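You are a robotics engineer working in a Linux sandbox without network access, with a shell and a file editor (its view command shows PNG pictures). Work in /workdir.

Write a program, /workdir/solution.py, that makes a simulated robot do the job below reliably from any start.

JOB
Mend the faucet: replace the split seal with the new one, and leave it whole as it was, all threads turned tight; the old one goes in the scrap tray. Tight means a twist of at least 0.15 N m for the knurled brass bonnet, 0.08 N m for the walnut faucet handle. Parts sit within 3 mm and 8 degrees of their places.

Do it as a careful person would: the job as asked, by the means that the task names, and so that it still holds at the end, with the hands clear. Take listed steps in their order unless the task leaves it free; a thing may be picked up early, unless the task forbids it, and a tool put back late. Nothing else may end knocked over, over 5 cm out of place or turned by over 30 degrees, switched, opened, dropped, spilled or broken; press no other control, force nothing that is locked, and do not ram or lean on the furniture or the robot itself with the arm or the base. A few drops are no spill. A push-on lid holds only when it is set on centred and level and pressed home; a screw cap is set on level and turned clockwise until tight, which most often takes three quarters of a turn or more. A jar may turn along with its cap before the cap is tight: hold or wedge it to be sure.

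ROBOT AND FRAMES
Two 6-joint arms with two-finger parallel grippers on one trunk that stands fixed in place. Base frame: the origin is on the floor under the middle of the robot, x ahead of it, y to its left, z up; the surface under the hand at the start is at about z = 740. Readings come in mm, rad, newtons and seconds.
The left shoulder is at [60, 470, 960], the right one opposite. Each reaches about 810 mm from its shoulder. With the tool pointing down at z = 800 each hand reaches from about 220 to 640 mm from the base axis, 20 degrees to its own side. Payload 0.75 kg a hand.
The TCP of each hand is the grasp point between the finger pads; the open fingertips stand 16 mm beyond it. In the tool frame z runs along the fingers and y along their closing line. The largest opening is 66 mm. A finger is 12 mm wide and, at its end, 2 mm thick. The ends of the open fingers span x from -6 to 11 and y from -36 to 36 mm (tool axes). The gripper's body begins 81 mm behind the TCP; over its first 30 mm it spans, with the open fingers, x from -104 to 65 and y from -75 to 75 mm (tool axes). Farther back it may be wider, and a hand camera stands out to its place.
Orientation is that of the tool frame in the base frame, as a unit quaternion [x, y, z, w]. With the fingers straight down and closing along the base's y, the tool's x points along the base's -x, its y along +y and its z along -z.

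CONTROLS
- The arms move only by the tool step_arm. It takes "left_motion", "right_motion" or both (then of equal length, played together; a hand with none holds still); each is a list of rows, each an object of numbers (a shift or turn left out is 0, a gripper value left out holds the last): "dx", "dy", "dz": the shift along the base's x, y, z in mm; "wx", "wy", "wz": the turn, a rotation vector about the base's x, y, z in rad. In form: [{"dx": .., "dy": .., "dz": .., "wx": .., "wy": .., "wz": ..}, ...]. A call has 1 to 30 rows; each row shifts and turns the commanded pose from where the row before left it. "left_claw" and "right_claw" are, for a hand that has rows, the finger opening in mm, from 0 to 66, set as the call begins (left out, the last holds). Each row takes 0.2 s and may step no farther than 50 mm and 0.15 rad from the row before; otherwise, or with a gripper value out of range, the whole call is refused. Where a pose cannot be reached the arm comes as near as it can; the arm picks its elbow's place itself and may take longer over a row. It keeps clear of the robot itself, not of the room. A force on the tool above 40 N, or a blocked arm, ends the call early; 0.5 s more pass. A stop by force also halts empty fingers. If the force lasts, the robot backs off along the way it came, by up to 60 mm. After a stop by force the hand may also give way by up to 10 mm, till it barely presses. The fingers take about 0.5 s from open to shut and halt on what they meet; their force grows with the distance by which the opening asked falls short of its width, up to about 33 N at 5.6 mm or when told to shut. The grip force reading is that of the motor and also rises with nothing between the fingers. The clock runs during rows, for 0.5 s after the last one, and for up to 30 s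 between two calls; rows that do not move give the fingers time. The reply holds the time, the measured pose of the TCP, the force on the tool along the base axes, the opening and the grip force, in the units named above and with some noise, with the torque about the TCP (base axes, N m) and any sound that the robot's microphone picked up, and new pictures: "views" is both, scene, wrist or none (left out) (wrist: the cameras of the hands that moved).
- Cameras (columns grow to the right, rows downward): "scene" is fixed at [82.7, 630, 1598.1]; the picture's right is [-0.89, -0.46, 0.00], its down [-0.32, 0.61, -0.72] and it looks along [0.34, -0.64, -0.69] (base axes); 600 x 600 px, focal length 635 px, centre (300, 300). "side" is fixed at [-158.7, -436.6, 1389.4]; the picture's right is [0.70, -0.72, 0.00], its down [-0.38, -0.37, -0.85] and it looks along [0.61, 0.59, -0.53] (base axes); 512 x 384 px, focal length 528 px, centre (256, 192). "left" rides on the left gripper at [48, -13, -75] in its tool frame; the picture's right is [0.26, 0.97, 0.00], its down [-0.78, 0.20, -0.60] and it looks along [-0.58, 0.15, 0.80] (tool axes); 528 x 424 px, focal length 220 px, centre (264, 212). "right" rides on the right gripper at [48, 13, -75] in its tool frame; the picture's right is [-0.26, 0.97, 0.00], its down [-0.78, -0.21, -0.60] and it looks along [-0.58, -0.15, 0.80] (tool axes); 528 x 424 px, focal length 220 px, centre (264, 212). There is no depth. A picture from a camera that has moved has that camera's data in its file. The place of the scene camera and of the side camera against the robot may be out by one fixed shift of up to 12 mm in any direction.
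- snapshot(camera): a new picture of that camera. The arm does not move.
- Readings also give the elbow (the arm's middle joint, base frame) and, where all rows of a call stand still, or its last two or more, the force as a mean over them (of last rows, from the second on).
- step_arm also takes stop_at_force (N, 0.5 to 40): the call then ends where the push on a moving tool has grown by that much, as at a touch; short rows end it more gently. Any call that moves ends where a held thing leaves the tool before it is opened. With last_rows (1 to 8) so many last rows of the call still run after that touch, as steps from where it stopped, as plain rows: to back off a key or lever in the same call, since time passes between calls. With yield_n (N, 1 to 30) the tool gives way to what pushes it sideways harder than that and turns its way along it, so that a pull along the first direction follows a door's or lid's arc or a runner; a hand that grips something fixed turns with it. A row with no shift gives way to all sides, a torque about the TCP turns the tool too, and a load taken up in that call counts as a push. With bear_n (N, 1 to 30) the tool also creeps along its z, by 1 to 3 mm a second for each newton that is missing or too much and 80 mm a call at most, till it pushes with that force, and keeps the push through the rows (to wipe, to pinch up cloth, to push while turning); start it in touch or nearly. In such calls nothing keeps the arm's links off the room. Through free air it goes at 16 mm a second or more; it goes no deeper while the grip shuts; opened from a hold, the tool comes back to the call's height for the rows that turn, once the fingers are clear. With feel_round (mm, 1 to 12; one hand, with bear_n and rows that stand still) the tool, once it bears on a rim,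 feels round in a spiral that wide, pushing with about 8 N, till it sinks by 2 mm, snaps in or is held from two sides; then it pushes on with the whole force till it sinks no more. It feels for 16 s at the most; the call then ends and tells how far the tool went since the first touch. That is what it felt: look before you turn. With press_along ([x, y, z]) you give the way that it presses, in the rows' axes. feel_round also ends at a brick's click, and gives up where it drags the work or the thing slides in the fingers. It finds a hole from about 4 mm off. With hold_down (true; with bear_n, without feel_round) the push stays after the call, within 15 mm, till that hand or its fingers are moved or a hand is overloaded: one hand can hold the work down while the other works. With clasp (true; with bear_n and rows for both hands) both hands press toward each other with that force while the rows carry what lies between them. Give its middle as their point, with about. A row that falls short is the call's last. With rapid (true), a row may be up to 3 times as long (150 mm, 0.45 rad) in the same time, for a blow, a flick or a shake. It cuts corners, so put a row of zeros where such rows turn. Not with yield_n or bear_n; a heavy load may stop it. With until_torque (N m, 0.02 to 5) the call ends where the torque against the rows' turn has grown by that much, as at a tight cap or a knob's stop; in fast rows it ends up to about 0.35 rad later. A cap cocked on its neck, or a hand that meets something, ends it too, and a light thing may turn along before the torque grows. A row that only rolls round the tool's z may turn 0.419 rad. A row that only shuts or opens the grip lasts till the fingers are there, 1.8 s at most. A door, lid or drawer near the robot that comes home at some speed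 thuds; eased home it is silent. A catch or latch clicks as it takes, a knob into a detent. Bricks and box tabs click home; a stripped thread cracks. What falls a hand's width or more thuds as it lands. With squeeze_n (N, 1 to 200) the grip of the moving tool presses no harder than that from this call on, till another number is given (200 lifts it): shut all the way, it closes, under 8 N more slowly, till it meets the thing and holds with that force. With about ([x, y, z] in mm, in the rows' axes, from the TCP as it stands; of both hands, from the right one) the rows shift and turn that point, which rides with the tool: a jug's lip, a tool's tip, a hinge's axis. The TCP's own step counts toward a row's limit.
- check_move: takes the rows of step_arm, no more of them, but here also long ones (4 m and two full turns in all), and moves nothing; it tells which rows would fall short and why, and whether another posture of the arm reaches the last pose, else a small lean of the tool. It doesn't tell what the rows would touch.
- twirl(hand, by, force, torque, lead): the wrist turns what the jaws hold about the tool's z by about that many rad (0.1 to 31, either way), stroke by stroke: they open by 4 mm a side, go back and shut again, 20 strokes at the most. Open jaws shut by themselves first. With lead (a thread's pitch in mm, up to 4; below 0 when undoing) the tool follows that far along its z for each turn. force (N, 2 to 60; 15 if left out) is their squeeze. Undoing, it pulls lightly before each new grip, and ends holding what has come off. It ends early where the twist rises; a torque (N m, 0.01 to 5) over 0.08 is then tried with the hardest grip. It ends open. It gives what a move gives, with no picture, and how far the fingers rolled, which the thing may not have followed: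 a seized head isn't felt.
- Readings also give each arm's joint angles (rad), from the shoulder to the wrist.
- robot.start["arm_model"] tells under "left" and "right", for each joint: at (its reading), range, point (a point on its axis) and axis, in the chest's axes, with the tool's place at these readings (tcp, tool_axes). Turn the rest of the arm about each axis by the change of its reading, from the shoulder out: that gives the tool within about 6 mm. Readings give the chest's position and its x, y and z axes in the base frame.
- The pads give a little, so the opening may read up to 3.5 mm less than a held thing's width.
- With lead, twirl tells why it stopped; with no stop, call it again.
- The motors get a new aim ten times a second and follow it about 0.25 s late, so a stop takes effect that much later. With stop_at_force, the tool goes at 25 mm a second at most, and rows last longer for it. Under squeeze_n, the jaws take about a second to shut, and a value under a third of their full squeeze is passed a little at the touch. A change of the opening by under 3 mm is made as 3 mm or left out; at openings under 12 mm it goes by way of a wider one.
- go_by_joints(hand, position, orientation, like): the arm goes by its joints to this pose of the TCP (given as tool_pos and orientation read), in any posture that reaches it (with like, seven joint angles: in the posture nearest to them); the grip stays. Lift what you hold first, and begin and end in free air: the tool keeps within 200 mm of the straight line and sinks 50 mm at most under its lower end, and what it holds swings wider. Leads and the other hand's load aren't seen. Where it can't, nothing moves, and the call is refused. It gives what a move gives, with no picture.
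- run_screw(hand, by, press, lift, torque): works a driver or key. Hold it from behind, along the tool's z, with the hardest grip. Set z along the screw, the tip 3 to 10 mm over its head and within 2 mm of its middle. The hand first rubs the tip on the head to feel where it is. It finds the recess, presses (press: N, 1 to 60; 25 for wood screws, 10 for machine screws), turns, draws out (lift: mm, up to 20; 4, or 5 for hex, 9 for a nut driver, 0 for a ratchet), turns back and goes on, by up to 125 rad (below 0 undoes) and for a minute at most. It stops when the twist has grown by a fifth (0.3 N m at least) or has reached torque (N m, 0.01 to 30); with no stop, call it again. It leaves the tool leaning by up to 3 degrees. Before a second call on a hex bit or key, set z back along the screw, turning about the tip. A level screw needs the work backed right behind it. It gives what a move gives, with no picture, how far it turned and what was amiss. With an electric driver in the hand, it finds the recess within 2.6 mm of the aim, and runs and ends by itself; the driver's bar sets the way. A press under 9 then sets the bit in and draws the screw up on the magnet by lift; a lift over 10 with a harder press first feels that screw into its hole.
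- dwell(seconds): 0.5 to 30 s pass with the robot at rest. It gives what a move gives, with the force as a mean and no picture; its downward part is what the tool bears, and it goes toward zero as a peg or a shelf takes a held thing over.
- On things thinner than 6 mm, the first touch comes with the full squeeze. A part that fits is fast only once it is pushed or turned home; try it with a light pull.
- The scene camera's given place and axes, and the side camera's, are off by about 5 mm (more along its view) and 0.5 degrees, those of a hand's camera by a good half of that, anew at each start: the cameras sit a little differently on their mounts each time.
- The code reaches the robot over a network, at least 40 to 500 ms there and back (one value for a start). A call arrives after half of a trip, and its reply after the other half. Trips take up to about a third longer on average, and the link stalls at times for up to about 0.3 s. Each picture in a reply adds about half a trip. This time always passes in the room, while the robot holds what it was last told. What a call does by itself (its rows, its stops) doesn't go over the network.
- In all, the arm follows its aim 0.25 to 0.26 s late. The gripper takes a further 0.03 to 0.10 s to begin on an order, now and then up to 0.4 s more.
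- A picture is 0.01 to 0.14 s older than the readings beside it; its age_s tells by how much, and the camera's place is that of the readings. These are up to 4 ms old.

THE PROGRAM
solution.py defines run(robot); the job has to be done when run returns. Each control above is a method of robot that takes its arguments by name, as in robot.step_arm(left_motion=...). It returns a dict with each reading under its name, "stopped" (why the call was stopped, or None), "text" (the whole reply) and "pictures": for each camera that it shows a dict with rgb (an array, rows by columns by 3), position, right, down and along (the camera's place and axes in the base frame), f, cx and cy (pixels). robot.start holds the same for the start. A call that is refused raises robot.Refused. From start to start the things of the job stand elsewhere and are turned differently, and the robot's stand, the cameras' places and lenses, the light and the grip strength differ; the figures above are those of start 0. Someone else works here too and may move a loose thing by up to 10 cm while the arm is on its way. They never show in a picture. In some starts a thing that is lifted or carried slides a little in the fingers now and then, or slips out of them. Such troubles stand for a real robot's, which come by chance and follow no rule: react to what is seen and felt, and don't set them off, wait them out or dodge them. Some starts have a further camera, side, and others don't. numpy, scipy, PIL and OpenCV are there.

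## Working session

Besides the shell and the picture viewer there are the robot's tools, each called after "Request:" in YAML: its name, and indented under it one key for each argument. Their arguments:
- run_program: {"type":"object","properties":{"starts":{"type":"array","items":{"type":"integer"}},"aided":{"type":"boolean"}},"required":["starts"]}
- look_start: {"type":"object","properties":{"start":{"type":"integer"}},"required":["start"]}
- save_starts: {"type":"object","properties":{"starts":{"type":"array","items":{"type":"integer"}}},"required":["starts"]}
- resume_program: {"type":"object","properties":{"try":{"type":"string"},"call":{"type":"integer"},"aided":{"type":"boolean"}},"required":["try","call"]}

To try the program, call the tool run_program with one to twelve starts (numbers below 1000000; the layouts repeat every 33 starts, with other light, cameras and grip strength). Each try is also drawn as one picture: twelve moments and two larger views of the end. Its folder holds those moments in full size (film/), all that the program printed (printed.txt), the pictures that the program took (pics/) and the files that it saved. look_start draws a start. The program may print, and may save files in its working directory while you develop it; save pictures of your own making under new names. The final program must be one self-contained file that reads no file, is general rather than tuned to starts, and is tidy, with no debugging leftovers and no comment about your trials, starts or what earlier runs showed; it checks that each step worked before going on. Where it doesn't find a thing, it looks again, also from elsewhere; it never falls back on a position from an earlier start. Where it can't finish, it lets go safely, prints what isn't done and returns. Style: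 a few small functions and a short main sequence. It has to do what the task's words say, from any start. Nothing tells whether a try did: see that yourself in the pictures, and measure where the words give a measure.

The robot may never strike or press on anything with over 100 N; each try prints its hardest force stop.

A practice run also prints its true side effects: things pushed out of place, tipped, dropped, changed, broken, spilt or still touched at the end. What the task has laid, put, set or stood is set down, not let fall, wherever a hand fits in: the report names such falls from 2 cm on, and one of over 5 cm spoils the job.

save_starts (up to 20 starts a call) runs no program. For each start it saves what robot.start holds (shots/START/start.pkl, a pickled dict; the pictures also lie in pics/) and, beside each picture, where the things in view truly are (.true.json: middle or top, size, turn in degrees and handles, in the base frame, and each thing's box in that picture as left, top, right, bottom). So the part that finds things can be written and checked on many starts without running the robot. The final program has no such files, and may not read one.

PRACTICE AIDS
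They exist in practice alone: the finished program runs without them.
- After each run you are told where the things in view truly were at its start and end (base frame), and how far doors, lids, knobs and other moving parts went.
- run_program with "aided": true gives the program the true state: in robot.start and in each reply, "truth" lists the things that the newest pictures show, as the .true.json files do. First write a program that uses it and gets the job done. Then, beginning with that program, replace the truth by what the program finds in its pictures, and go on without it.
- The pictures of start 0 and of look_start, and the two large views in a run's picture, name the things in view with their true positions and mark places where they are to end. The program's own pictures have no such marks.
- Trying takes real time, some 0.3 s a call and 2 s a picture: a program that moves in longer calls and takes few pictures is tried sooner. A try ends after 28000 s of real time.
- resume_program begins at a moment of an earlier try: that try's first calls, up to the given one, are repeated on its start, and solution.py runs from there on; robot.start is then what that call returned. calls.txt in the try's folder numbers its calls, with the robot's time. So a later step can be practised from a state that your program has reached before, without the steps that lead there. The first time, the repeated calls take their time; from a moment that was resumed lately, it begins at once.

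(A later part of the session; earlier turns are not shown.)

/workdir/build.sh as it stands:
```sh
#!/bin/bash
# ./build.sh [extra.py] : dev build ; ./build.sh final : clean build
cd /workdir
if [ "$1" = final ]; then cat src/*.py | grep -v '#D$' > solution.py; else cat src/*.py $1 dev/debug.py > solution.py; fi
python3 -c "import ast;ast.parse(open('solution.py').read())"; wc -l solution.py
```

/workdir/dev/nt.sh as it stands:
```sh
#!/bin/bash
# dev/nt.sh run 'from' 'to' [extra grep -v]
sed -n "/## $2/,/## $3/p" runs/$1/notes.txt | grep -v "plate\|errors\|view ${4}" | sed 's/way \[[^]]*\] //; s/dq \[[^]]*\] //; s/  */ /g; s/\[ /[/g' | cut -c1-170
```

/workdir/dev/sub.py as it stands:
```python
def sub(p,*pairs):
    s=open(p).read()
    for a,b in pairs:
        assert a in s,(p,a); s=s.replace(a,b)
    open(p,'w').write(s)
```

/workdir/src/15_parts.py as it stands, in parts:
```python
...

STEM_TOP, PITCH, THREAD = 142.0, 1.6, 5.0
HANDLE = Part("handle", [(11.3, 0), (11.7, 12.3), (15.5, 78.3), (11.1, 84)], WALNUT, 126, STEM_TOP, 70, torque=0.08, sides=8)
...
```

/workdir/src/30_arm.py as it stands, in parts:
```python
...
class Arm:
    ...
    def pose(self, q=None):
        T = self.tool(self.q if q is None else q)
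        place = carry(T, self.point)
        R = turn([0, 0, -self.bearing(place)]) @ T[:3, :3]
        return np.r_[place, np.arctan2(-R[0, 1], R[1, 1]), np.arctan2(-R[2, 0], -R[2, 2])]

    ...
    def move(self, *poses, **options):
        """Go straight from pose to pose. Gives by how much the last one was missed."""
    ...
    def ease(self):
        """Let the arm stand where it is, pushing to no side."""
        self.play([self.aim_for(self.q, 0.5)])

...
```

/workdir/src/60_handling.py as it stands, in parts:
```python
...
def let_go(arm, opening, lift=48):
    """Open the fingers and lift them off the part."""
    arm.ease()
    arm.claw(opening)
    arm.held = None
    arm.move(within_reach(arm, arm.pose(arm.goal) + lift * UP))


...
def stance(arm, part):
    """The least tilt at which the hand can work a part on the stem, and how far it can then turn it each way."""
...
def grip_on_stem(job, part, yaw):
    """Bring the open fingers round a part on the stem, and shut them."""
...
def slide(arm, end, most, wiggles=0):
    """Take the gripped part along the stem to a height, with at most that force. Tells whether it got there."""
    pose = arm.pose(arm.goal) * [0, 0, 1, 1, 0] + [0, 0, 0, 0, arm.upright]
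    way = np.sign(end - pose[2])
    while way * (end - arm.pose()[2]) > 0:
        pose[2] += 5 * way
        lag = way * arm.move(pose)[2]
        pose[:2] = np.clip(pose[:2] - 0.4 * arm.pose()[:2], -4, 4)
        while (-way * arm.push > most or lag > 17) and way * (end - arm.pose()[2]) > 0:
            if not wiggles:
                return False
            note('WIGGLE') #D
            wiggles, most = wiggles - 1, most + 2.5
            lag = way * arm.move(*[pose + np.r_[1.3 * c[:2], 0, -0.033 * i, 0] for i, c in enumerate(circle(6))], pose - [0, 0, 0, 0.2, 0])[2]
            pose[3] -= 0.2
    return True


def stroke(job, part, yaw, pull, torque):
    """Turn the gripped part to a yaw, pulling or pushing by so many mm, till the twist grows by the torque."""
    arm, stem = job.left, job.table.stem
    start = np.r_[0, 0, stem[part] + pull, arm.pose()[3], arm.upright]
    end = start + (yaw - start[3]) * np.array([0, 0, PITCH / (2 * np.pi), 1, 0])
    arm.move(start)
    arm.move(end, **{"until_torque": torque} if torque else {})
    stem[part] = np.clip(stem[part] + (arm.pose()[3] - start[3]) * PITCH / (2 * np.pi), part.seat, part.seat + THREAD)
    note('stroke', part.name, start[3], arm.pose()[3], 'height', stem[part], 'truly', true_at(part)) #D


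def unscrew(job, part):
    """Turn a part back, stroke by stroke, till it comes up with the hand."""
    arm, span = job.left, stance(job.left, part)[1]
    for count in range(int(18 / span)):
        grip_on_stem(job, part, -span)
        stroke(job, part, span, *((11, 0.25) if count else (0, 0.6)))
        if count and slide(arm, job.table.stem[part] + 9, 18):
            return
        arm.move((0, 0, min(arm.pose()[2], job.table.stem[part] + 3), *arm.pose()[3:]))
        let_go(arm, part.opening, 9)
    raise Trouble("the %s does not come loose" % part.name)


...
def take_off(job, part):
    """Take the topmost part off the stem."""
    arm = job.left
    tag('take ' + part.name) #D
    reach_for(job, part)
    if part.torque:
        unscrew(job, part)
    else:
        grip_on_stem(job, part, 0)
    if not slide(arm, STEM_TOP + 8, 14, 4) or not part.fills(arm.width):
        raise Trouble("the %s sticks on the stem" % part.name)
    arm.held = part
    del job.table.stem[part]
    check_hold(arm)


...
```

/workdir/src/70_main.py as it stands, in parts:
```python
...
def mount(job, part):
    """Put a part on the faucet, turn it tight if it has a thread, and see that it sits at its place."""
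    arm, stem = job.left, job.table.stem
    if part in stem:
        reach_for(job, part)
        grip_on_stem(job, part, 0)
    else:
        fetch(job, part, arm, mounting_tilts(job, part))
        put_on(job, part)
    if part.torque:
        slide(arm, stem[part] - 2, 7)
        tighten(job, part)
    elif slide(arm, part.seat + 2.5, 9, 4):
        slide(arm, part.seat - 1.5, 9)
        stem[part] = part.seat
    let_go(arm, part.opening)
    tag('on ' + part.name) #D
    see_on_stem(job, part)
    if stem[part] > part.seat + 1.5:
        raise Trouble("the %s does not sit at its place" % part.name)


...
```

```bash
cd /workdir && dev/nt.sh 023_start6 'screw bonnet' 'end' | grep -v approach | head -130; grep -n "STOP\|SOUND\|REFUSED\|MOVED\|SHIFT" runs/023_*/notes.txt | cut -c1-250
```

```text
568 ## screw bonnet t=837
569 move l [0. 0. 92.5 0. 0. ] miss [0.1 1. -1.3] Fz -2.70 tw -0.04 w 31.30
570 move l [0. 0. 92.1 -1.6 0. ] miss [1.1 0.6 -1.4] Fz -2.80 tw 0.01 w 31.30
570 stroke bonnet 0.00 -1.60 height 94.59 truly [0. 0. 94.]
572 claw 49.20 200 w 49.30 0.10 moved [0. 0. 0.]
573 move l [-1.1 -0.6 102.5 -1.6 0. ] miss [1. -1.2 2.2] Fz -7.50 tw 0.04 w 49.30
574 move l [0. 0. 103.6 1.6 0. ] miss [0.5 1.5 -1.3] Fz -1.60 tw -0.01 w 49.30
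578 claw 0 200 w 31.30 27.50 moved [-0.5 0.7 -0.1]
578 grip bonnet point [1.3 0. 23.7] wanted [0.5 0. 23. ] truly [0. 0. 94.]
579 move l [0. 0. 92.1 1.6 0. ] miss [-0.2 -0. -2.4] Fz 11.40 tw 0.04 w 31.30
580 move l [0. 0. 91.3 -1.6 0. ] miss [0.5 0.6 -2.5] Fz 2.50 tw 0.01 w 31.30
580 stroke bonnet 1.60 -1.60 height 93.78 truly [0. 0. 93.]
582 claw 49.20 200 w 49.30 0.00 moved [-0.2 0.1 -0.4]
583 move l [-0.5 -0.6 102.8 -1.6 0. ] miss [1.2 -1.5 2.1] Fz -6.80 tw -0.01 w 49.30
584 move l [0. 0. 102.8 1.6 0. ] miss [1.9 -0.4 2.5] Fz -3.90 tw -0.00 w 49.30
588 claw 0 200 w 31.00 27.00 moved [0. 0. 0.]
588 grip bonnet point [-0.1 -0. 22.9] wanted [0.5 0. 23. ] truly [0. 0. 93.]
589 move l [0. 0. 91.3 1.6 0. ] miss [-0.1 -0.2 -2.5] Fz 4.60 tw 0.03 w 31.00
590 move l [0. 0. 90.5 -1.6 0. ] miss [0.5 0.4 -2.5] Fz 2.70 tw 0.01 w 31.00
590 stroke bonnet 1.60 -1.59 height 92.96 truly [0. 0. 93.]
592 claw 49.20 200 w 49.00 0.00 moved [0. 0. 0.]
593 move l [-0.5 -0.4 102. -1.6 0. ] miss [1.5 -1.5 3. ] Fz -7.20 tw 0.03 w 49.00
594 move l [0. 0. 102. 1.6 0. ] miss [1.5 0.8 -0.8] Fz -2.70 tw 0.01 w 49.00
598 claw 0 200 w 31.00 27.20 moved [-0.2 0.2 0. ]
598 grip bonnet point [0.3 -0. 22.9] wanted [0.5 0. 23. ] truly [0. 0. 93.]
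599 move l [0. 0. 90.5 1.6 0. ] miss [-0.1 -0.2 -2.4] Fz 11.90 tw 0.12 w 31.00
600 move l [0. 0. 89.6 -1.6 0. ] miss [0.5 0.5 -2.2] Fz 9.20 tw 0.12 w 31.00
600 stroke bonnet 1.60 -1.59 height 92.15 truly [0. 0. 92.]
602 claw 49.20 200 w 49.00 0.10 moved [-0.8 0.3 -0.6]
603 move l [-0.5 -0.5 100.9 -1.6 0. ] miss [1.7 -1.4 1.3] Fz -7.00 tw 0.03 w 49.00
604 move l [0. 0. 101.2 1.6 0. ] miss [1.4 -0.8 0.2] Fz -2.90 tw 0.02 w 49.00
608 claw 0 200 w 30.40 27.30 moved [-0.1 0.3 -0. ]
608 grip bonnet point [0.7 0. 23.5] wanted [0.5 0. 23. ] truly [0. 0. 92.]
609 move l [0. 0. 89.7 1.6 -0. ] miss [-0.3 0. -2.4] Fz 10.10 tw 0.05 w 30.40
610 move l [0. 0. 88.8 -1.6 -0. ] miss [0.6 0.6 -2.3] Fz 3.50 tw 0.08 w 30.40
610 stroke bonnet 1.61 -1.59 height 91.34 truly [0. 0. 91.]
612 claw 49.20 200 w 49.30 0.10 moved [-0.2 0.3 -0.5]
613 move l [-0.6 -0.6 100.2 -1.6 0. ] miss [1.5 -1.4 2.5] Fz -7.20 tw 0.02 w 49.30
614 move l [0. 0. 100.3 1.6 0. ] miss [1.2 -0.2 1.8] Fz -2.10 tw -0.01 w 49.30
618 claw 0 200 w 30.20 27.10 moved [0.3 -0.3 0.1]
618 grip bonnet point [0. -0. 22.9] wanted [0.5 0. 23. ] truly [0. 0. 91.]
619 move l [0. 0. 88.8 1.6 -0. ] miss [0. -0.2 -2.5] Fz 4.20 tw -0.02 w 30.20
620 move l [0. 0. 88. -1.6 -0. ] miss [1. 0.7 -2.5] Fz 3.00 tw 0.09 w 30.20
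620 stroke bonnet 1.61 -1.60 height 90.52 truly [0. 0. 90.]
622 claw 49.20 200 w 49.30 0.30 moved [0. 0. 0.]
623 move l [-1. -0.7 99.5 -1.6 -0. ] miss [0.9 -0.9 1.7] Fz -8.30 tw 0.02 w 49.30
624 move l [0. 0. 99.5 1.6 0. ] miss [1.1 -0.1 2.6] Fz -2.80 tw 0.02 w 49.30
628 claw 0 200 w 30.70 26.70 moved [-0.2 0.1 -0. ]
628 grip bonnet point [1. 0. 23.4] wanted [0.5 0. 23. ] truly [0. 0. 90.]
629 move l [0. 0. 88. 1.6 0. ] miss [-0.3 0.1 -2.5] Fz 4.30 tw -0.01 w 30.70
630 STOP stopped in row 10 (left hand): the torque grew by the amount asked; the commanded pose is now the measured one [-0.2 -0.5 90.2 0.5 0. ] 30.20 | time_s: 961.6 lef
630 move l [0. 0. 87.2 -1.6 0. ] miss [0.2 0.5 -3. ] way 0.50 Fz 2.10 tw -0.26 w 30.20
630 stroke bonnet 1.60 0.49 height 90.24 truly [0. 0. 90.]
631 move l [0. 0. 90.2 0.4 0. ] miss [0.2 0.5 -0. ] Fz 1.70 tw 0.23 w 30.20
632 move l [0. 0. 90.2 0.4 0. ] miss [0.5 0.4 -0. ] Fz -0.40 tw 0.40 w 30.20
634 claw 49.20 200 w 49.30 0.00 moved [-0.1 -0. 0. ]
635 move l [-0.5 -0.4 138.3 0.4 0. ] miss [0.3 -0.9 3.8] Fz -7.20 tw 0.00 w 49.30
635 ## on bonnet t=967
636 on stem bonnet [53.3 54.3 50.4 41.3] [2. -0.3 93.1] thought 90.24 truly [0. 0. 90.]
636 ## pick handle t=967
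637 claw 49.00 200 w 49.30 0.00 moved [-0. -0.5 1. ]
638 move l [-115.5 2.1 50. 0. 0. ] miss [-0.3 -0.9 0.5] Fz 4.30 tw 0.07 w 49.30
639 find handle guess [-115.5 2.1] score 0.48 [-114.8 2.4 0. ] truly [-114. 2. 0.]
640 move l [-114.8 2.4 9. 0. 0. ] miss [-0.5 -0.2 2.5] Fz 4.60 tw -0.01 w 49.30
644 find handle guess [-114.8 2.4] score 0.49 [-115.1 2.5 0. ] truly [-114. 2. 0.]
645 claw 0 200 w 29.60 26.30 moved [0.2 -0.6 0.1]
645 grip handle point [1.4 -0. 75. ] wanted [0.6 0. 74. ] truly [-114. 2. 0.] tilt 1
646 move l [-114.5 2.2 29.9 0. 0. ] miss [1.6 -0.8 2.9] Fz -8.20 tw -0.05 w 29.60
647 hold handle stay 0.45 [0.9 -0.1 0.5] lean -0.41 at [-116.1 2.3 27.4] truly [-115. 2. 27.] tilt 1
647 hold handle moved 0.46 [1.1 -0.1 0.2] lean -0.54 at [-116. 2.1 27.2] truly [-115. 2. 27.] tilt 1
647 ## put handle t=981
648 move l [0. 0. 156. 0. 0.] miss [-0. -2.2 3.4] Fz -2.90 tw -0.01 w 29.60
649 hold handle stay 0.42 [-0.2 -0.4 -0.1] lean -0.12 at [-0.6 2.6 152.4] truly [1. 2. 151.] tilt 1
649 hold handle moved 0.39 [-0.2 -0.9 0.4] lean -0.13 at [-1. 2.3 152.9] truly [1. 2. 151.] tilt 1
650 move l [0. 0. 155. 0. 0.] miss [0.5 -2.6 3.5] Fz -0.80 tw 0.01 w 29.60
654 hold handle stay 0.41 [0. -1. 0.] lean 0.07 at [-0.9 -0.9 145. ] truly [1. -1. 144.] tilt 1
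654 hold handle moved 0.41 [-0.1 -1.1 -0.1] lean 0.14 at [-1.1 -0.9 144.9] truly [1. -1. 144.] tilt 1
655 move l [0. 0. 140.7 0. 0. ] miss [0.5 0.1 0.9] Fz 3.10 tw -0.00 w 29.60
656 move l [0.2 0.1 135.7 0. 0. ] miss [0.4 -0.4 -0.1] Fz 3.80 tw 0.00 w 29.60
657 move l [0.3 -0.1 130.7 0. 0. ] miss [1.1 -0.1 -1.4] Fz 9.00 tw 0.01 w 29.60
658 move l [0. 0. 125.7 0. 0. ] miss [0.4 0.4 -6.4] Fz 14.80 tw -0.03 w 29.60
658 ## screw handle t=994
659 move l [0. 0. 128.5 0. 0. ] miss [1.1 -0.2 -3.6] Fz -5.70 tw -0.01 w 29.60
660 move l [0. 0. 128.1 -1.6 0. ] miss [0.2 0.3 -3.6] Fz 5.70 tw 0.06 w 29.60
660 stroke handle 0.01 -1.60 height 130.59 truly [0. 0. 131.]
662 claw 49.00 200 w 48.70 0.00 moved [0. 0. 0.]
663 move l [-0.2 -0.3 140.7 -1.6 0. ] miss [0.3 -1.7 -0.9] Fz -3.80 tw 0.01 w 48.70
664 move l [0. 0. 139.6 1.6 0. ] miss [0.9 -0.1 3.5] Fz 4.00 tw -0.05 w 48.70
668 claw 0 200 w 29.60 26.50 moved [0.1 -0.2 0. ]
668 grip handle point [0.4 -0. 73.1] wanted [0.4 0. 74. ] truly [0. 0. 131.]
669 move l [0. 0. 128.1 1.6 -0. ] miss [-0.3 -0.1 -2.4] Fz 11.70 tw -0.01 w 29.60
670 move l [0. 0. 127.3 -1.6 -0. ] miss [1.4 1.4 -2.2] Fz 2.10 tw 0.02 w 29.60
670 stroke handle 1.60 -1.60 height 129.78 truly [0. 0. 130.]
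672 claw 49.00 200 w 48.70 0.10 moved [0.8 -0.3 1. ]
673 move l [-1.4 -1.4 138.5 -1.6 -0. ] miss [-0.5 0.7 -0.4] Fz -5.50 tw 0.00 w 48.70
674 move l [0. 0. 138.8 1.6 0. ] miss [0.3 1.5 1.5] Fz 1.10 tw 0.01 w 48.70
678 claw 0 200 w 29.60 26.80 moved [-0.3 0.2 0.1]
678 grip handle point [0.3 -0. 74.9] wanted [0.4 0. 74. ] truly [0. 0. 130.]
679 move l [0. 0. 127.3 1.6 -0. ] miss [-0.5 -0.2 -2.5] Fz 8.10 tw -0.01 w 29.60
680 move l [0. 0. 126.5 -1.6 -0. ] miss [1.6 1.4 -2.3] Fz 5.60 tw 0.03 w 29.60
680 stroke handle 1.60 -1.60 height 128.96 truly [0. 0. 129.]
682 claw 49.00 200 w 48.70 0.00 moved [0. 0. 0.]
683 move l [-1.6 -1.4 137.7 -1.6 -0. ] miss [0.4 -0.8 -0.6] Fz -3.90 tw 0.00 w 48.70
684 move l [0. 0. 138. 1.6 0. ] miss [0.9 -0.4 2.3] Fz -0.60 tw -0.03 w 48.70
688 claw 0 200 w 29.60 27.10 moved [-0.4 0.4 -0. ]
688 grip handle point [0.7 -0. 73.8] wanted [0.4 0. 74. ] truly [0. 0. 129.]
689 move l [0. 0. 126.5 1.6 -0. ] miss [-0.1 -0.3 -2.5] Fz 5.90 tw -0.03 w 29.60
690 move l [0. 0. 125.6 -1.6 -0. ] miss [1.6 1.6 -2.4] Fz 0.10 tw 0.06 w 29.60
690 stroke handle 1.60 -1.59 height 128.15 truly [0. 0. 128.]
692 claw 49.00 200 w 48.70 0.00 moved [0. 0. 0.]
693 move l [-1.6 -1.6 137.1 -1.6 -0. ] miss [1.8 -0.4 0.8] Fz -3.00 tw -0.02 w 48.70
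694 move l [0. 0. 137.1 1.6 0. ] miss [1.4 0.8 5.7] Fz 1.50 tw -0.02 w 48.70
698 claw 0 200 w 29.60 26.90 moved [-0.4 0.5 -0. ]
698 grip handle point [0.7 0. 74.8] wanted [0.4 0. 74. ] truly [0. 0. 128.]
699 move l [0. 0. 125.6 1.6 -0. ] miss [-0.3 0.2 -2.5] Fz 10.70 tw 0.01 w 29.60
700 move l [0. 0. 124.8 -1.6 -0. ] miss [1.2 1.5 -2.5] Fz -0.10 tw 0.05 w 29.60
700 stroke handle 1.60 -1.60 height 127.33 truly [0. 0. 128.]
702 claw 49.00 200 w 48.70 0.20 moved [-0. 0. 0.1]
703 move l [-1.2 -1.5 136.3 -1.6 -0. ] miss [1.3 -1.1 0.1] Fz -3.40 tw 0.00 w 48.70
704 move l [0. 0. 136.3 1.6 0. ] miss [0.5 -0.2 4.1] Fz -0.10 tw 0.01 w 48.70
708 claw 0 200 w 29.60 26.50 moved [-0.1 0.1 -0. ]
708 grip handle point [0.6 -0. 73.1] wanted [0.4 0. 74. ] truly [0. 0. 128.]
709 move l [0. 0. 124.8 1.6 -0. ] miss [-0.3 -0.1 -2.5] Fz 12.20 tw 0.01 w 29.60
710 move l [0. 0. 124. -1.6 -0. ] miss [1.6 1.3 -2.5] Fz 3.20 tw -0.03 w 29.60
710 stroke handle 1.61 -1.60 height 126.51 truly [0. 0. 127.]
712 claw 49.00 200 w 48.70 0.00 moved [0. 0. 0.]
713 move l [-1.6 -1.3 135.5 -1.6 -0. ] miss [0.7 -0.5 0.2] Fz -5.80 tw -0.01 w 48.70
714 move l [0. 0. 135.5 1.6 0. ] miss [3.5 0.4 4.1] Fz 0.80 tw -0.04 w 48.70
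718 claw 0 200 w 29.60 26.90 moved [0. 0. 0.]
718 grip handle point [0.6 0. 73.9] wanted [0.4 0. 74. ] truly [0. 0. 127.]
runs/023_start6/notes.txt:544:424 MOVED scrap tray [386.0, -90.0, 753.0] [388.0, -89.0, 753.0]
runs/023_start6/notes.txt:777:630 STOP stopped in row 10 (left hand): the torque grew by the amount asked; the commanded pose is now the measured one [-0.2 -0.5 90.2  0.5  0. ] 30.20 | time_s: 961.6 left_tool_pos: [373.7, 59.4, 849.5] left_orientatio
runs/023_start6/notes.txt:876:720 STOP stopped in row 10 (left hand): the torque grew by the amount asked; the commanded pose is now the measured one [  0.2  -1.1 126.1   0.5   0. ] 29.60 | time_s: 1134.9 left_tool_pos: [374.1, 58.7, 935.8] left_orie
runs/023_start9/notes.txt:77:49 STOP stopped in row 2 (left hand): the held thing left the tool; the commanded pose is now the measured one [  2.5  -1.  165.4   0.8   0. ] 0.00 | time_s: 81.5 left_tool_pos: [476.2, 214.2, 979.0] left_orientation: [-0
runs/023_start9/notes.txt:673:546 STOP stopped in row 11 (left hand): the torque grew by the amount asked; the commanded pose is now the measured one [ 0.2 -0.1 90.   0.5  0. ] 30.40 | time_s: 836.8 left_tool_pos: [472.8, 215.1, 852.4] left_orientati
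runs/023_start9/notes.txt:785:655 STOP stopped in row 9 (left hand): the torque grew by the amount asked; the commanded pose is now the measured one [  0.4  -0.4 126.3   0.5   0. ] 29.70 | time_s: 1018.6 left_tool_pos: [473.0, 215.3, 939.8] left_orie
```

```bash
cd /workdir && dev/nt.sh 023_start9 'take handle t=2' 'set handle' | grep -v approach | head -100
```

```text
18 ## take handle t=25
18 stance 0 1.60
19 claw 49.00 200 w 49.00 0.00 moved [0. 0. 0.]
20 move l [0. 0. 160. 0. 0.] miss [-0.1 0.3 -3.5] Fz 5.00 tw 0.00 w 49.00
21 on stem handle [51.4 51.6 46.7] [-3.2 0.2 126.1] thought 126 truly [0. 0. 126.]
22 move l [0. 0. 135. -1.6 0. ] miss [-0.8 0.3 -0.7] Fz 4.70 tw 0.03 w 49.00
26 claw 0 200 w 29.70 26.30 moved [-1. 0.6 -0. ]
26 grip handle point [-0.2 0. 74.5] wanted [0.5 0. 74. ] truly [0. 0. 126.]
27 move l [0. 0. 126. -1.6 0. ] miss [0.5 -0.4 -0. ] Fz 0.60 tw 0.00 w 29.70
28 move l [0. 0. 126.8 1.6 0. ] miss [0.9 -0.1 0.2] Fz -4.30 tw -0.07 w 29.70
28 stroke handle -1.60 1.60 height 126.81 truly [0. 0. 127.]
29 move l [0. 0. 126.6 1.6 0. ] miss [0.9 -0.1 0. ] Fz -2.10 tw 0.02 w 29.70
31 claw 49.00 200 w 48.70 0.00 moved [-0.1 0. -0. ]
32 move l [-0.9 0.1 135.6 1.6 0. ] miss [1.6 -0.1 1.8] Fz -7.10 tw -0.07 w 48.70
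33 move l [0. 0. 135.8 -1.6 0. ] miss [-0.2 -1.1 -0.8] Fz -2.50 tw -0.01 w 48.70
37 claw 0 200 w 29.80 26.60 moved [-1. 1.1 0. ]
37 grip handle point [0.9 0. 73.7] wanted [0.7 0. 74. ] truly [0. 0. 127.]
38 move l [0. 0. 137.8 -1.6 0. ] miss [1.5 -0.6 6.3] Fz -22.90 tw 0.03 w 29.90
39 move l [0. 0. 138.6 1.6 0. ] miss [1.2 -0.3 6.4] Fz -5.50 tw -0.03 w 29.80
39 stroke handle -1.60 1.59 height 127.63 truly [0. 0. 128.]
40 move l [0. 0. 143.6 1.6 0. ] miss [1.5 -0.5 11.3] Fz -16.90 tw -0.04 w 29.80
40 WIGGLE
41 move l [0.6 -0.2 143.6 1.4 0. ] miss [2.3 -0.9 11.2] Fz -10.60 tw 0.05 w 29.80
42 move l [0.6 -0.2 148.6 1.4 0. ] miss [2.6 -0.8 13.8] Fz -26.50 tw 0.01 w 29.80
42 WIGGLE
43 move l [1.4 -0.5 148.6 1.2 0. ] miss [3.3 -1. 13.3] Fz -8.00 tw 0.07 w 29.80
44 move l [1.4 -0.5 153.6 1.2 0. ] miss [3.8 -1.3 17.4] Fz -27.30 tw 0.03 w 29.80
44 WIGGLE
45 move l [2.3 -0.8 153.6 1. 0. ] miss [5.2 -1.6 15.2] Fz -14.70 tw 0.03 w 29.80
46 move l [2.3 -0.8 158.6 1. 0. ] miss [5.9 -1.8 18.7] Fz -28.70 tw 0.05 w 29.80
46 WIGGLE
47 move l [3.8 -1.2 158.6 0.8 0. ] miss [7.4 -2.2 17. ] Fz -17.50 tw 0.07 w 29.80
48 move l [3.8 -1.2 163.6 0.8 0. ] miss [7.9 -2.1 16.9] Fz -22.20 tw 0.02 w 29.60
49 STOP stopped in row 2 (left hand): the held thing left the tool; the commanded pose is now the measured one [2.5 -1. 165.4 0.8 0. ] 0.00 | time_s: 81.5 left_tool_pos: 
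49 TROUBLE the left arm was stopped (stopped in row 2 (left hand): the held thing left the tool; the commanded pose is now the measured one) truly [0. 0. 128.]
51 claw 38 200 w 38.00 0.10 moved [-0.9 0.4 -0. ]
52 move l [2.5 -1. 195.4 0.8 0. ] miss [1.6 -1.3 4.3] Fz -6.10 tw -0.01 w 38.00
52 ## take handle t=85
52 stance 0 1.60
53 claw 49.00 200 w 49.00 0.20 moved [-0.8 0.4 2.2]
54 move l [0. 0. 160. 0. 0.] miss [1. -0.6 1.7] Fz 3.80 tw -0.01 w 49.00
55 on stem handle [45.6 46.8 39.9] [-3.4 0.7 127.9] thought 127.63 truly [0. 0. 128.]
56 move l [0. 0. 136.6 -1.6 0. ] miss [-1.9 -0.4 0.4] Fz 3.40 tw 0.04 w 49.00
60 claw 0 200 w 29.70 27.10 moved [-0.7 0.4 -0. ]
60 grip handle point [-0. 0. 75.2] wanted [0.5 0. 74. ] truly [0. 0. 128.]
61 move l [0. 0. 127.6 -1.6 0. ] miss [0.4 -0.2 -0.1] Fz 0.20 tw 0.03 w 29.70
62 move l [0. 0. 128.4 1.6 0. ] miss [0.6 -0.1 0.1] Fz -0.80 tw -0.06 w 29.70
62 stroke handle -1.60 1.60 height 128.44 truly [0. 0. 129.]
63 move l [0. 0. 128.4 1.6 -0. ] miss [0.6 -0.1 -0. ] Fz 0.80 tw -0.02 w 29.70
65 claw 49.00 200 w 48.70 0.10 moved [-0. -0.1 0. ]
66 move l [-0.6 0.1 137.4 1.6 -0. ] miss [2.2 -1.2 2.5] Fz -7.90 tw -0.04 w 48.70
67 move l [0. 0. 137.4 -1.6 0. ] miss [-1.1 -0.6 -0.3] Fz 2.80 tw 0.05 w 48.70
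74 claw 0 200 w 29.70 26.50 moved [-1.2 0.9 -0.1]
74 grip handle point [0.9 0. 74.5] wanted [0.5 0. 74. ] truly [0. 0. 129.]
75 move l [0. 0. 139.4 -1.6 -0. ] miss [1.2 -0.3 7.6] Fz -24.40 tw -0.05 w 29.90
76 move l [0. 0. 140.3 1.6 -0. ] miss [1.4 -0.6 7.4] Fz -4.80 tw -0.04 w 29.80
76 stroke handle -1.60 1.60 height 129.26 truly [0. 0. 129.]
77 move l [0. 0. 145.3 1.6 -0. ] miss [1.7 -0.7 12.3] Fz -20.00 tw -0.05 w 29.80
77 WIGGLE
78 move l [0.7 -0.3 145.3 1.4 -0. ] miss [3. -1.4 12.1] Fz -11.20 tw 0.08 w 29.80
79 move l [0.7 -0.3 150.3 1.4 -0. ] miss [3. -1.2 13.9] Fz -22.00 tw 0.04 w 29.80
79 WIGGLE
80 move l [1.6 -0.6 150.3 1.2 -0. ] miss [4.2 -1.7 14. ] Fz -6.80 tw 0.08 w 29.90
81 move l [1.6 -0.6 155.3 1.2 -0. ] miss [4.4 -1.8 18.8] Fz -26.20 tw 0.06 w 29.90
81 WIGGLE
82 move l [2.7 -1.1 155.3 1. -0. ] miss [5.3 -2.3 16.6] Fz -5.60 tw 0.04 w 29.90
83 move l [2.7 -1.1 160.3 1. -0. ] miss [6.2 -2.3 20.8] Fz -28.00 tw -0.00 w 29.90
83 WIGGLE
84 move l [4. -1.6 160.3 0.8 -0. ] miss [7.6 -2.8 19.2] Fz -13.30 tw 0.09 w 29.80
84 TROUBLE the handle sticks on the stem truly [0. 0. 129.]
86 claw 41.80 200 w 41.80 0.10 moved [-0.1 -0. -0.1]
87 move l [-3.6 1.2 171.1 0.8 -0. ] miss [2.2 -1.6 3.3] Fz -7.70 tw -0.05 w 41.80
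87 ## take handle t=144
87 stance 0 1.60
88 claw 49.00 200 w 48.80 0.10 moved [-0.4 0.4 -0.4]
89 move l [0. 0. 160. 0. 0.] miss [-0.4 -0.7 3.2] Fz 1.30 tw -0.06 w 48.80
90 on stem handle [48. 47.9 43.5] [-2.5 0.5 127.4] thought 129.26 truly [0. 0. 129.]
91 move l [0. 0. 138.3 -1.6 0. ] miss [-1.3 -0. -0.1] Fz 5.10 tw 0.02 w 48.80
95 claw 0 200 w 29.40 26.60 moved [-0.5 0.4 -0.1]
95 grip handle point [0.1 0. 73.9] wanted [0.5 0. 74. ] truly [0. 0. 129.]
96 move l [0. 0. 129.3 -1.6 -0. ] miss [0.3 -0.2 -0.2] Fz 0.50 tw -0.03 w 29.40
97 move l [0. 0. 130.1 1.6 -0. ] miss [0.5 -0. 0.2] Fz 3.10 tw -0.01 w 29.80
97 stroke handle -1.60 1.60 height 130.07 truly [0. 0. 130.]
98 move l [0. 0. 129.8 1.6 -0. ] miss [0.5 -0. 0. ] Fz 5.50 tw -0.04 w 29.80
100 claw 49.00 200 w 48.70 0.00 moved [-0.3 0.2 -1. ]
101 move l [-0.5 0. 138.8 1.6 -0. ] miss [2.5 -1.6 3.5] Fz -7.60 tw -0.02 w 48.70
102 move l [0. 0. 139.1 -1.6 0. ] miss [0.7 -0.4 2.9] Fz -0.10 tw 0.02 w 48.70
106 claw 0 200 w 29.80 26.80 moved [0.4 -0.3 0. ]
106 grip handle point [0.4 0. 73.4] wanted [0.3 0. 74. ] truly [0. 0. 130.]
107 move l [0. 0. 141.1 -1.6 -0. ] miss [1.2 -0.7 10. ] Fz -23.80 tw 0.04 w 29.80
108 move l [0. 0. 141.9 1.6 -0. ] miss [1.6 -0.5 9.2] Fz -4.40 tw 0.00 w 29.80
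108 stroke handle -1.60 1.60 height 130.89 truly [0. 0. 131.]
109 move l [0. 0. 146.9 1.6 -0. ] miss [2. -0.4 14. ] Fz -22.70 tw -0.03 w 29.80
109 WIGGLE
110 move l [0.8 -0.2 146.9 1.4 -0. ] miss [2.9 -0.8 13.9] Fz -11.30 tw 0.03 w 29.80
111 move l [0.8 -0.2 151.9 1.4 -0. ] miss [3.4 -0.9 16.4] Fz -27.20 tw 0.06 w 29.90
111 WIGGLE
112 move l [1.8 -0.5 151.9 1.2 -0. ] miss [4.5 -1.4 15.4] Fz -9.10 tw 0.02 w 29.90
113 move l [1.8 -0.5 156.9 1.2 -0. ] miss [4.9 -1.8 18.4] Fz -26.50 tw 0.02 w 29.90
113 WIGGLE
```

```bash
cd /workdir && dev/nt.sh 023_start6 'take handle t=205' 'take bonnet' | grep -v approach | head -40; dev/nt.sh 023_start6 'take bonnet t=440' 'set bonnet' | grep -v approach | head -40;  dev/nt.sh 023_start6 'discard' 'pick new' | head -30
```

```text
120 ## take handle t=205
120 stance 0 1.60
121 claw 49.00 200 w 48.70 0.10 moved [-0.3 -0.3 0. ]
122 move l [0. 0. 160. 0. 0.] miss [-0.8 -0.2 2. ] Fz 3.00 tw 0.02 w 48.70
123 on stem handle [47.1 47. 36.7] [-3.6 0.5 128.6] thought 130.89 truly [0. 0. 131.]
124 move l [0. 0. 139.9 -1.6 0. ] miss [0.5 1.3 -0. ] Fz 2.00 tw 0.02 w 48.70
128 claw 0 200 w 29.60 27.40 moved [-0.5 0.7 0.5]
128 grip handle point [0.3 0. 75.3] wanted [0.4 0. 74. ] truly [0. 0. 131.]
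129 move l [0. 0. 130.9 -1.6 -0. ] miss [0.1 -0.1 0. ] Fz 0.10 tw -0.02 w 29.60
130 move l [0. 0. 131.7 1.6 -0. ] miss [2.3 2.7 0.3] Fz 2.10 tw -0.03 w 29.60
130 stroke handle -1.60 1.60 height 131.00 truly [0. 0. 131.]
131 move l [0. 0. 131.4 1.6 -0. ] miss [2.2 2.8 -0. ] Fz 7.00 tw 0.03 w 29.60
133 claw 49.00 200 w 48.70 0.00 moved [0. -0. 0.]
134 move l [-2.2 -2.8 140.4 1.6 -0. ] miss [0.9 -0.5 1. ] Fz -4.40 tw -0.03 w 48.70
135 move l [0. 0. 140. -1.6 0. ] miss [1.6 1.3 1.9] Fz -1.20 tw -0.01 w 48.70
139 claw 0 200 w 29.90 27.50 moved [0. 0. 0.]
139 grip handle point [0. -0. 75.1] wanted [0.4 0. 74. ] truly [0. 0. 131.]
140 move l [0. 0. 142. -1.6 -0. ] miss [0.7 -1. 4.1] Fz -8.40 tw 0.01 w 29.90
141 move l [0. 0. 142.8 1.6 -0. ] miss [2.2 1.3 0.6] Fz -3.40 tw -0.02 w 29.90
141 stroke handle -1.60 1.60 height 131.00 truly [1. 1. 142.] tilt 1
142 move l [0. 0. 137.8 1.6 -0. ] miss [1.8 1.6 1.2] Fz 3.80 tw -0.03 w 29.90
143 move l [0. 0. 142.8 1.6 -0. ] miss [2.6 0.5 1.6] Fz -4.10 tw -0.02 w 29.90
144 move l [1. 0.2 147.8 1.6 -0. ] miss [3.2 1.2 2.5] Fz -5.80 tw 0.01 w 29.90
145 move l [1.9 0.6 152.8 1.6 -0. ] miss [3.2 -0.2 1.9] Fz -5.40 tw -0.02 w 29.90
146 hold handle stay 0.41 [-0.4 0.6 0. ] lean 0.97 at [-1.7 0.7 150.9] truly [2. 2. 150.] tilt 1
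146 hold handle moved 0.40 [-2.1 0.1 1.1] lean 1.83 at [-2.7 -0.9 151.9] truly [2. 2. 150.] tilt 1
146 ## set handle t=250
147 move l [-114. 0. 110. 0. -0.] miss [-0.1 0.5 0.1] Fz 4.60 tw 0.01 w 29.60
148 hold handle stay 0.43 [-0.1 0.2 -1.2] lean 0.08 at [-113.6 -0.1 108.8] truly [-112. -1. 106.] tilt 1
148 hold handle moved 0.42 [4. 0.5 -3.5] lean -1.84 at [-111.5 -3.7 106.4] truly [-112. -1. 106.] tilt 1
148 free 0.99
149 move l [-114. 0. 30. 0. -0.] miss [-0.4 -1.5 1. ] Fz 4.10 tw 0.01 w 29.60
150 hold handle stay 0.43 [1.3 0.5 -2.1] lean -0.43 at [-112.5 0.9 26.8] truly [-113. 0. 26.] tilt 1
150 hold handle moved 0.44 [1.4 1. -3.1] lean 0.20 at [-112. 1. 25.8] truly [-113. 0. 26.] tilt 1
150 free 0.63
154 move l [-114. 0. -2. 0. -0.] miss [-0.2 -0.9 -2.2] Fz 8.90 tw 0.08 w 29.60
154 set handle [-113.8 0.9 0.2 -0. -0. ] truly [-114. 1. 0.] tilt 2
156 claw 49.00 200 w 48.70 0.10 moved [0.6 0.5 -0. ]
157 move l [-113.8 0.9 48.2 -0. -0. ] miss [2.1 0.5 -0.9] Fz -7.90 tw -0.04 w 48.70
158 find handle guess [-114. 0.] score 0.47 [-115.5 2.1 0. ] truly [-114. 2. 0.]
257 ## take bonnet t=440
257 stance 0 1.60
258 claw 49.20 200 w 49.30 0.00 moved [-0.3 -0.5 1.2]
259 move l [0. 0. 139.9 0. 0. ] miss [-1.2 0.6 0.4] Fz 5.20 tw 0.02 w 49.30
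260 on stem bonnet [54.9 55.9 54. 48.2] [1.8 -1.1 94.4] thought 94.89 truly [0. 0. 94.]
261 move l [0. 0. 103.9 -1.6 0. ] miss [-1.4 1.3 0.6] Fz 4.10 tw -0.04 w 49.30
265 claw 0 200 w 31.30 27.00 moved [-0.3 0.4 -0. ]
265 grip bonnet point [-0.5 -0. 23.1] wanted [0.4 0. 23. ] truly [0. 0. 94.]
266 move l [0. 0. 94.9 -1.6 -0. ] miss [-0.1 -0. -0.1] Fz 0.50 tw 0.00 w 31.30
267 move l [0. 0. 95.7 1.6 -0. ] miss [1. 1.3 0.3] Fz 5.60 tw 0.01 w 31.30
267 stroke bonnet -1.59 1.60 height 95.00 truly [0. 0. 94.]
268 move l [0. 0. 95.4 1.6 -0. ] miss [0.7 1.3 0. ] Fz 7.10 tw -0.00 w 31.30
270 claw 49.20 200 w 49.30 0.10 moved [0. 0. 0.]
271 move l [-0.7 -1.3 104.4 1.6 -0. ] miss [0.9 -0.6 3.2] Fz -7.80 tw -0.01 w 49.30
272 move l [0. 0. 104. -1.6 0. ] miss [1.4 0.7 1.8] Fz -4.20 tw -0.03 w 49.30
276 claw 0 200 w 31.00 27.10 moved [-0.1 -0.1 0. ]
276 grip bonnet point [1.1 -0. 23.5] wanted [0.5 0. 23. ] truly [0. 0. 94.]
277 move l [0. 0. 106. -1.6 0. ] miss [0.5 -1. 3.8] Fz -8.40 tw 0.00 w 31.00
278 move l [0. 0. 106.8 1.6 0. ] miss [2.4 0.5 4.8] Fz -4.70 tw -0.02 w 30.70
278 stroke bonnet -1.59 1.61 height 95.00 truly [-1. 1. 101.] tilt 1
279 move l [0. 0. 111.8 1.6 0. ] miss [2.4 -0. 5. ] Fz -9.30 tw 0.04 w 30.70
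280 move l [1. -0. 116.8 1.6 0. ] miss [3.1 -0. 4.5] Fz -9.00 tw 0.01 w 30.70
281 move l [1.8 -0. 121.8 1.6 0. ] miss [2.6 -0.5 4.4] Fz -8.80 tw 0.05 w 30.70
282 move l [2.1 -0.2 126.8 1.6 0. ] miss [2.5 -0.2 4.4] Fz -8.00 tw -0.06 w 30.70
283 move l [2.3 -0.2 131.8 1.6 0. ] miss [3.2 -0.8 5. ] Fz -8.10 tw -0.02 w 30.70
284 move l [2.7 -0.4 136.8 1.6 0. ] miss [3.6 -0.7 5.3] Fz -8.50 tw -0.03 w 30.70
285 move l [3. -0.5 141.8 1.6 0. ] miss [3.4 -0. 5.9] Fz -8.50 tw -0.01 w 30.70
286 move l [3.2 -0.3 146.8 1.6 0. ] miss [3.2 -0.4 4.9] Fz -7.50 tw -0.01 w 30.70
287 move l [3.2 -0.4 151.8 1.6 0. ] miss [2.7 -0.6 4.6] Fz -7.70 tw 0.01 w 30.70
288 move l [3. -0.4 156.8 1.6 0. ] miss [2.7 -1. 4.9] Fz -8.40 tw -0.01 w 30.70
289 hold bonnet stay 0.58 [1.2 -0.1 -0.8] lean -0.07 at [1.3 1. 151.4] truly [2. 2. 151.] tilt 1
289 hold bonnet moved 0.58 [1.7 0. -1.7] lean -0.11 at [1.6 1.5 150.4] truly [2. 2. 151.] tilt 1
289 ## set bonnet t=491
413 ## discard t=649
415 move r [10. -148. 114. 0. 0.] miss [0.8 -1. -0.4] Fz 4.90 tw -0.01 w 16.80
416 hold split seal stay 0.65 [0.6 -0.2 -0.6] lean 0.38 at [9.6 -147. 113.8] truly [10. -146. 112.] tilt 21
416 hold split seal moved 0.67 [1.6 -0.3 -1.6] lean 0.92 at [10.1 -146.6 112.5] truly [10. -146. 112.] tilt 21
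416 blue 0.91 0.00 truly [15. -151. 0.]
416 tray 0.87 [14. -152.] truly [15. -151. 0.]
417 move r [10. -148. 34. 0. 0.] miss [0.2 -1.5 0.8] Fz 4.30 tw -0.04 w 16.80
418 hold split seal stay 0.64 [0.5 -0.2 -0.4] lean -0.04 at [10.5 -146.5 32.6] truly [11. -145. 31.] tilt 21
418 hold split seal moved 0.65 [1.7 -0.4 -1.3] lean -0.71 at [11.1 -146. 31.3] truly [11. -145. 31.] tilt 21
418 blue 0.74 0.00 truly [15. -151. 0.]
421 approach 1 [10. -148. 14.5 0. 0. ] first [-0.9 -0.5 -1. ] miss [-1. -0.5 -0.9] trim [2.9 -2. 5.2 0.9 -1.6 1.4] t 662.00
422 move r [10. -148. 5.5 0. 0. ] miss [-0.3 0.1 -0.3] Fz 3.10 tw 0.03 w 16.80
423 move r [10. -148. 2.5 0. 0. ] miss [-0.4 0.1 -0.4] Fz 6.40 tw 0.01 w 16.80
424 MOVED scrap tray [386.0, -90.0, 753.0] [388.0, -89.0, 753.0]
424 move r [10. -148. -0.5 0. 0. ] miss [-1.2 -0.9 -1.6] Fz 5.90 tw -0.04 w 16.80
424 set split seal [11.2 -147.1 1.1 -0. 0. ] truly [12. -146. 4.]
426 claw 37.40 200 w 37.70 0.10 moved [0.1 0.1 -0. ]
427 move r [11.2 -147.1 49.1 -0. 0. ] miss [0.3 0. 1.9] Fz -7.40 tw -0.04 w 37.70
428 find split seal guess [10. -148.] score 0.60 [12.4 -146.1 4. ] truly [12. -146. 4.]
428 ## pick new seal t=668
```

```bash
cd /workdir && python3 - <<'EOF'
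import sys; sys.path.insert(0,'dev')
from sub import sub
sub('src/60_handling.py',
('    way = np.sign(end - pose[2])\n','    way = np.sign(end - arm.pose()[2])\n'),
('''    arm, span = job.left, stance(job.left, part)[1]
    for count in range(int(18 / span)):
        grip_on_stem(job, part, -span)
        stroke(job, part, span, *((11, 0.25) if count else (0, 0.6)))
        if count and slide(arm, job.table.stem[part] + 9, 18):
            return
        arm.move((0, 0, min(arm.pose()[2], job.table.stem[part] + 3), *arm.pose()[3:]))
''','''    arm, stem, span = job.left, job.table.stem, stance(job.left, part)[1]
    for _ in range(int(18 / span)):
        grip_on_stem(job, part, -span)
        last = stem[part] + span * PITCH / np.pi > part.seat + THREAD - 0.6
        stroke(job, part, span, 8 * last, 0.2 if stem[part] > part.seat + 0.1 else 0.6)
        if (last or arm.stopped) and slide(arm, stem[part] + 9, 17):
            return
'''),
('''    arm.move(end, **{"until_torque": torque} if torque else {})''','''    arm.move(end, until_torque=torque)'''),
('''        slide(arm, STEM_TOP + 8, 14, 4)
        raise''','''        arm.ease()
        slide(arm, STEM_TOP + 8, 14, 4)
        raise'''))
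sub('src/15_parts.py',('142.0, 1.6, 5.0','142.0, 1.6, 4.8'))
sub('src/70_main.py',('''        slide(arm, stem[part] - 2, 7)
''','''        slide(arm, stem[part], 7)
'''),('slide(arm, part.seat - 1.5, 9)','slide(arm, part.seat - 3, 9)'))
EOF
./build.sh
```

```text
1312 solution.py
```

Request:
run_program:
  starts: [4,12,0,16,23,31]
  aided: true

```text
start 4: the program ran to its end; ended at 1004 s after 624 calls; force stops 0; side effects: none; picture: runs/024_start4/film.png
truly, at the start (base frame, mm): new seal middle [357.0, -34.0, 744.0], turned 86.0 degrees; knurled brass bonnet middle [470.0, 60.0, 845.0], turned -90.0 degrees; walnut faucet handle middle [470.0, 60.0, 908.0], turned -90.0 degrees; scrap top [526.0, -136.0, 744.0], turned -131.0 degrees; peg board middle [414.0, 261.0, 751.0], turned -62.0 degrees; scrap tray middle [526.0, -136.0, 753.0], turned -131.0 degrees
truly, at the end (base frame, mm): new seal middle [469.0, 60.0, 845.0], turned 89.0 degrees; white friction ring middle [470.0, 60.0, 853.0], turned -90.0 degrees; knurled brass bonnet middle [435.0, 441.0, 755.0], turned -117.0 degrees; walnut faucet handle middle [495.0, 358.0, 755.0], turned -104.0 degrees; split seal middle [534.0, -141.0, 748.0], turned 179.0 degrees; scrap top [527.0, -135.0, 744.0], turned -131.0 degrees; peg board middle [414.0, 261.0, 751.0], turned -62.0 degrees
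Trying again: the place for the handle has changed
Trying again: the place for the handle has changed
Trying again: the place for the handle has changed
Trying again: the place for the handle has changed
Trying again: the place for the handle has changed
Trying again: the place for the bonnet has changed
Trying again: the bonnet is not where it was
Trying again: the bonnet is not where it was
Trying again: the bonnet is not where it was
Trying again: the bonnet is not where it was
Trying again: the bonnet is not where it was
Trying again: the bonnet is not where it was
Traceback (most recent call last):
  File "solution.py", line 1305, in run
    try: _run(Proxy(robot))
         ~~~~^^^^^^^^^^^^^^
  File "solution.py", line 1266, in run
    persist(job, step, part)
    ~~~~~~~^^^^^^^^^^^^^^^^^
  File "solution.py", line 1255, in persist
    raise Trouble("giving up on the " + part.name)
<run_path>.Trouble: giving up on the bonnet

cpu 46 s, 85 views

start 12: the program ran to its end; ended at 1409 s after 886 calls; force stops 0; side effects: none; picture: runs/024_start12/film.png
truly, at the start (base frame, mm): new seal middle [443.0, -84.0, 744.0], turned 145.0 degrees; knurled brass bonnet middle [420.0, 10.0, 845.0], turned -90.0 degrees; walnut faucet handle middle [420.0, 10.0, 908.0], turned -90.0 degrees; scrap top [414.0, -234.0, 744.0], turned -101.0 degrees; peg board middle [335.0, 217.0, 751.0], turned -66.0 degrees; scrap tray middle [414.0, -234.0, 753.0], turned -101.0 degrees; leaflet middle [612.0, 41.0, 873.0], turned -91.0 degrees
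truly, at the end (base frame, mm): new seal middle [421.0, 10.0, 844.0], turned -96.0 degrees; knurled brass bonnet middle [420.0, 10.0, 846.0], turned -78.0 degrees; walnut faucet handle middle [420.0, 10.0, 908.0], turned -97.0 degrees; split seal middle [415.0, -241.0, 748.0], turned -172.0 degrees; scrap top [414.0, -234.0, 744.0], turned -101.0 degrees; peg board middle [335.0, 217.0, 751.0], turned -66.0 degrees; scrap tray middle [414.0, -234.0, 753.0], turned -101.0 degrees
Trying again: the handle has turned in the fingers
The faucet is mended.
cpu 42 s, 76 views

start 0: the program ran to its end; ended at 1055 s after 685 calls; force stops 0; side effects: none; picture: runs/024_start0/film.png
truly, at the start (base frame, mm): new seal middle [318.0, -73.0, 744.0], turned 6.0 degrees; knurled brass bonnet middle [470.0, 110.0, 845.0], turned -90.0 degrees; walnut faucet handle middle [470.0, 110.0, 908.0], turned -90.0 degrees; scrap top [451.0, -19.0, 744.0], turned 6.0 degrees; peg board middle [311.0, 241.0, 751.0], turned -100.0 degrees; scrap tray middle [451.0, -19.0, 753.0], turned 6.0 degrees
truly, at the end (base frame, mm): new seal middle [470.0, 110.0, 845.0], turned 34.0 degrees; knurled brass bonnet middle [470.0, 110.0, 846.0], turned -178.0 degrees; walnut faucet handle middle [470.0, 110.0, 908.0], turned -134.0 degrees; split seal middle [451.0, -22.0, 748.0], turned 55.0 degrees; scrap top [452.0, -19.0, 744.0], turned 6.0 degrees; peg board middle [311.0, 241.0, 751.0], turned -100.0 degrees
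Trying again: the handle has turned in the fingers
The faucet is mended.
cpu 39 s, 68 views

start 16: the program ran to its end; ended at 1130 s after 619 calls; force stops 0; side effects: none; picture: runs/024_start16/film.png
truly, at the start (base frame, mm): new seal middle [458.0, 21.0, 744.0], turned 120.0 degrees; knurled brass bonnet middle [420.0, 110.0, 845.0], turned -90.0 degrees; walnut faucet handle middle [420.0, 110.0, 908.0], turned -90.0 degrees; scrap top [394.0, -97.0, 744.0], turned -93.0 degrees; scrap tray middle [394.0, -97.0, 753.0], turned -93.0 degrees; peg board middle [397.0, 339.0, 751.0], turned -108.0 degrees; leaflet middle [629.0, 138.0, 873.0], turned -88.0 degrees
truly, at the end (base frame, mm): new seal middle [420.0, 110.0, 845.0], turned -91.0 degrees; knurled brass bonnet middle [420.0, 110.0, 846.0], turned 1.0 degrees; walnut faucet handle middle [420.0, 110.0, 908.0], turned -163.0 degrees; split seal middle [394.0, -101.0, 748.0], turned 119.0 degrees; scrap top [394.0, -97.0, 744.0], turned -93.0 degrees; peg board middle [397.0, 339.0, 751.0], turned -108.0 degrees
The faucet is mended.
cpu 41 s, 75 views

start 23: the program ran to its end; ended at 1011 s after 653 calls; force stops 0; side effects: none; picture: runs/024_start23/film.png
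truly, at the start (base frame, mm): new seal middle [457.0, -35.0, 744.0], turned -60.0 degrees; knurled brass bonnet middle [370.0, 60.0, 845.0], turned -90.0 degrees; walnut faucet handle middle [370.0, 60.0, 908.0], turned -90.0 degrees; scrap top [353.0, -129.0, 744.0], turned -138.0 degrees; scrap tray middle [353.0, -129.0, 753.0], turned -138.0 degrees
truly, at the end (base frame, mm): new seal middle [370.0, 60.0, 845.0], turned -54.0 degrees; knurled brass bonnet middle [370.0, 60.0, 846.0], turned -149.0 degrees; walnut faucet handle middle [370.0, 60.0, 908.0], turned -177.0 degrees; split seal middle [357.0, -135.0, 748.0], turned 3.0 degrees; scrap top [354.0, -128.0, 744.0], turned -138.0 degrees; peg board middle [397.0, 339.0, 751.0], turned -109.0 degrees; scrap tray middle [354.0, -128.0, 753.0], turned -138.0 degrees
The faucet is mended.
cpu 38 s, 74 views

start 31: the program ran to its end; ended at 912 s after 615 calls; force stops 0; side effects: none; picture: runs/024_start31/film.png
truly, at the start (base frame, mm): new seal middle [294.0, 95.0, 744.0], turned 126.0 degrees; knurled brass bonnet middle [370.0, 10.0, 845.0], turned -90.0 degrees; walnut faucet handle middle [370.0, 10.0, 908.0], turned -90.0 degrees; scrap top [346.0, -156.0, 744.0], turned 147.0 degrees; scrap tray middle [346.0, -156.0, 753.0], turned 147.0 degrees; leaflet middle [581.0, 38.0, 873.0], turned -91.0 degrees; peg board middle [359.0, 287.0, 751.0], turned -102.0 degrees
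truly, at the end (base frame, mm): new seal middle [370.0, 10.0, 845.0], turned 157.0 degrees; knurled brass bonnet middle [370.0, 10.0, 846.0], turned -164.0 degrees; walnut faucet handle middle [253.0, 8.0, 782.0], turned -75.0 degrees; split seal middle [349.0, -162.0, 748.0], turned 31.0 degrees; scrap top [347.0, -155.0, 744.0], turned 147.0 degrees; scrap tray middle [347.0, -155.0, 753.0], turned 147.0 degrees; leaflet middle [581.0, 38.0, 873.0], turned -91.0 degrees; peg board middle [359.0, 287.0, 751.0], turned -102.0 degrees
Trying again: the place for the bonnet has changed
Trying again: the friction ring is not where it was
Trying again: the handle is not where it was
Trying again: the handle is not where it was
Trying again: the handle is not where it was
Trying again: the handle is not where it was
Trying again: the handle is not where it was
Trying again: the handle is not where it was
Traceback (most recent call last):
  File "solution.py", line 1305, in run
    try: _run(Proxy(robot))
         ~~~~^^^^^^^^^^^^^^
  File "solution.py", line 1266, in run
    persist(job, step, part)
    ~~~~~~~^^^^^^^^^^^^^^^^^
  File "solution.py", line 1255, in persist
    raise Trouble("giving up on the " + part.name)
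<run_path>.Trouble: giving up on the handle

cpu 42 s, 78 views
```

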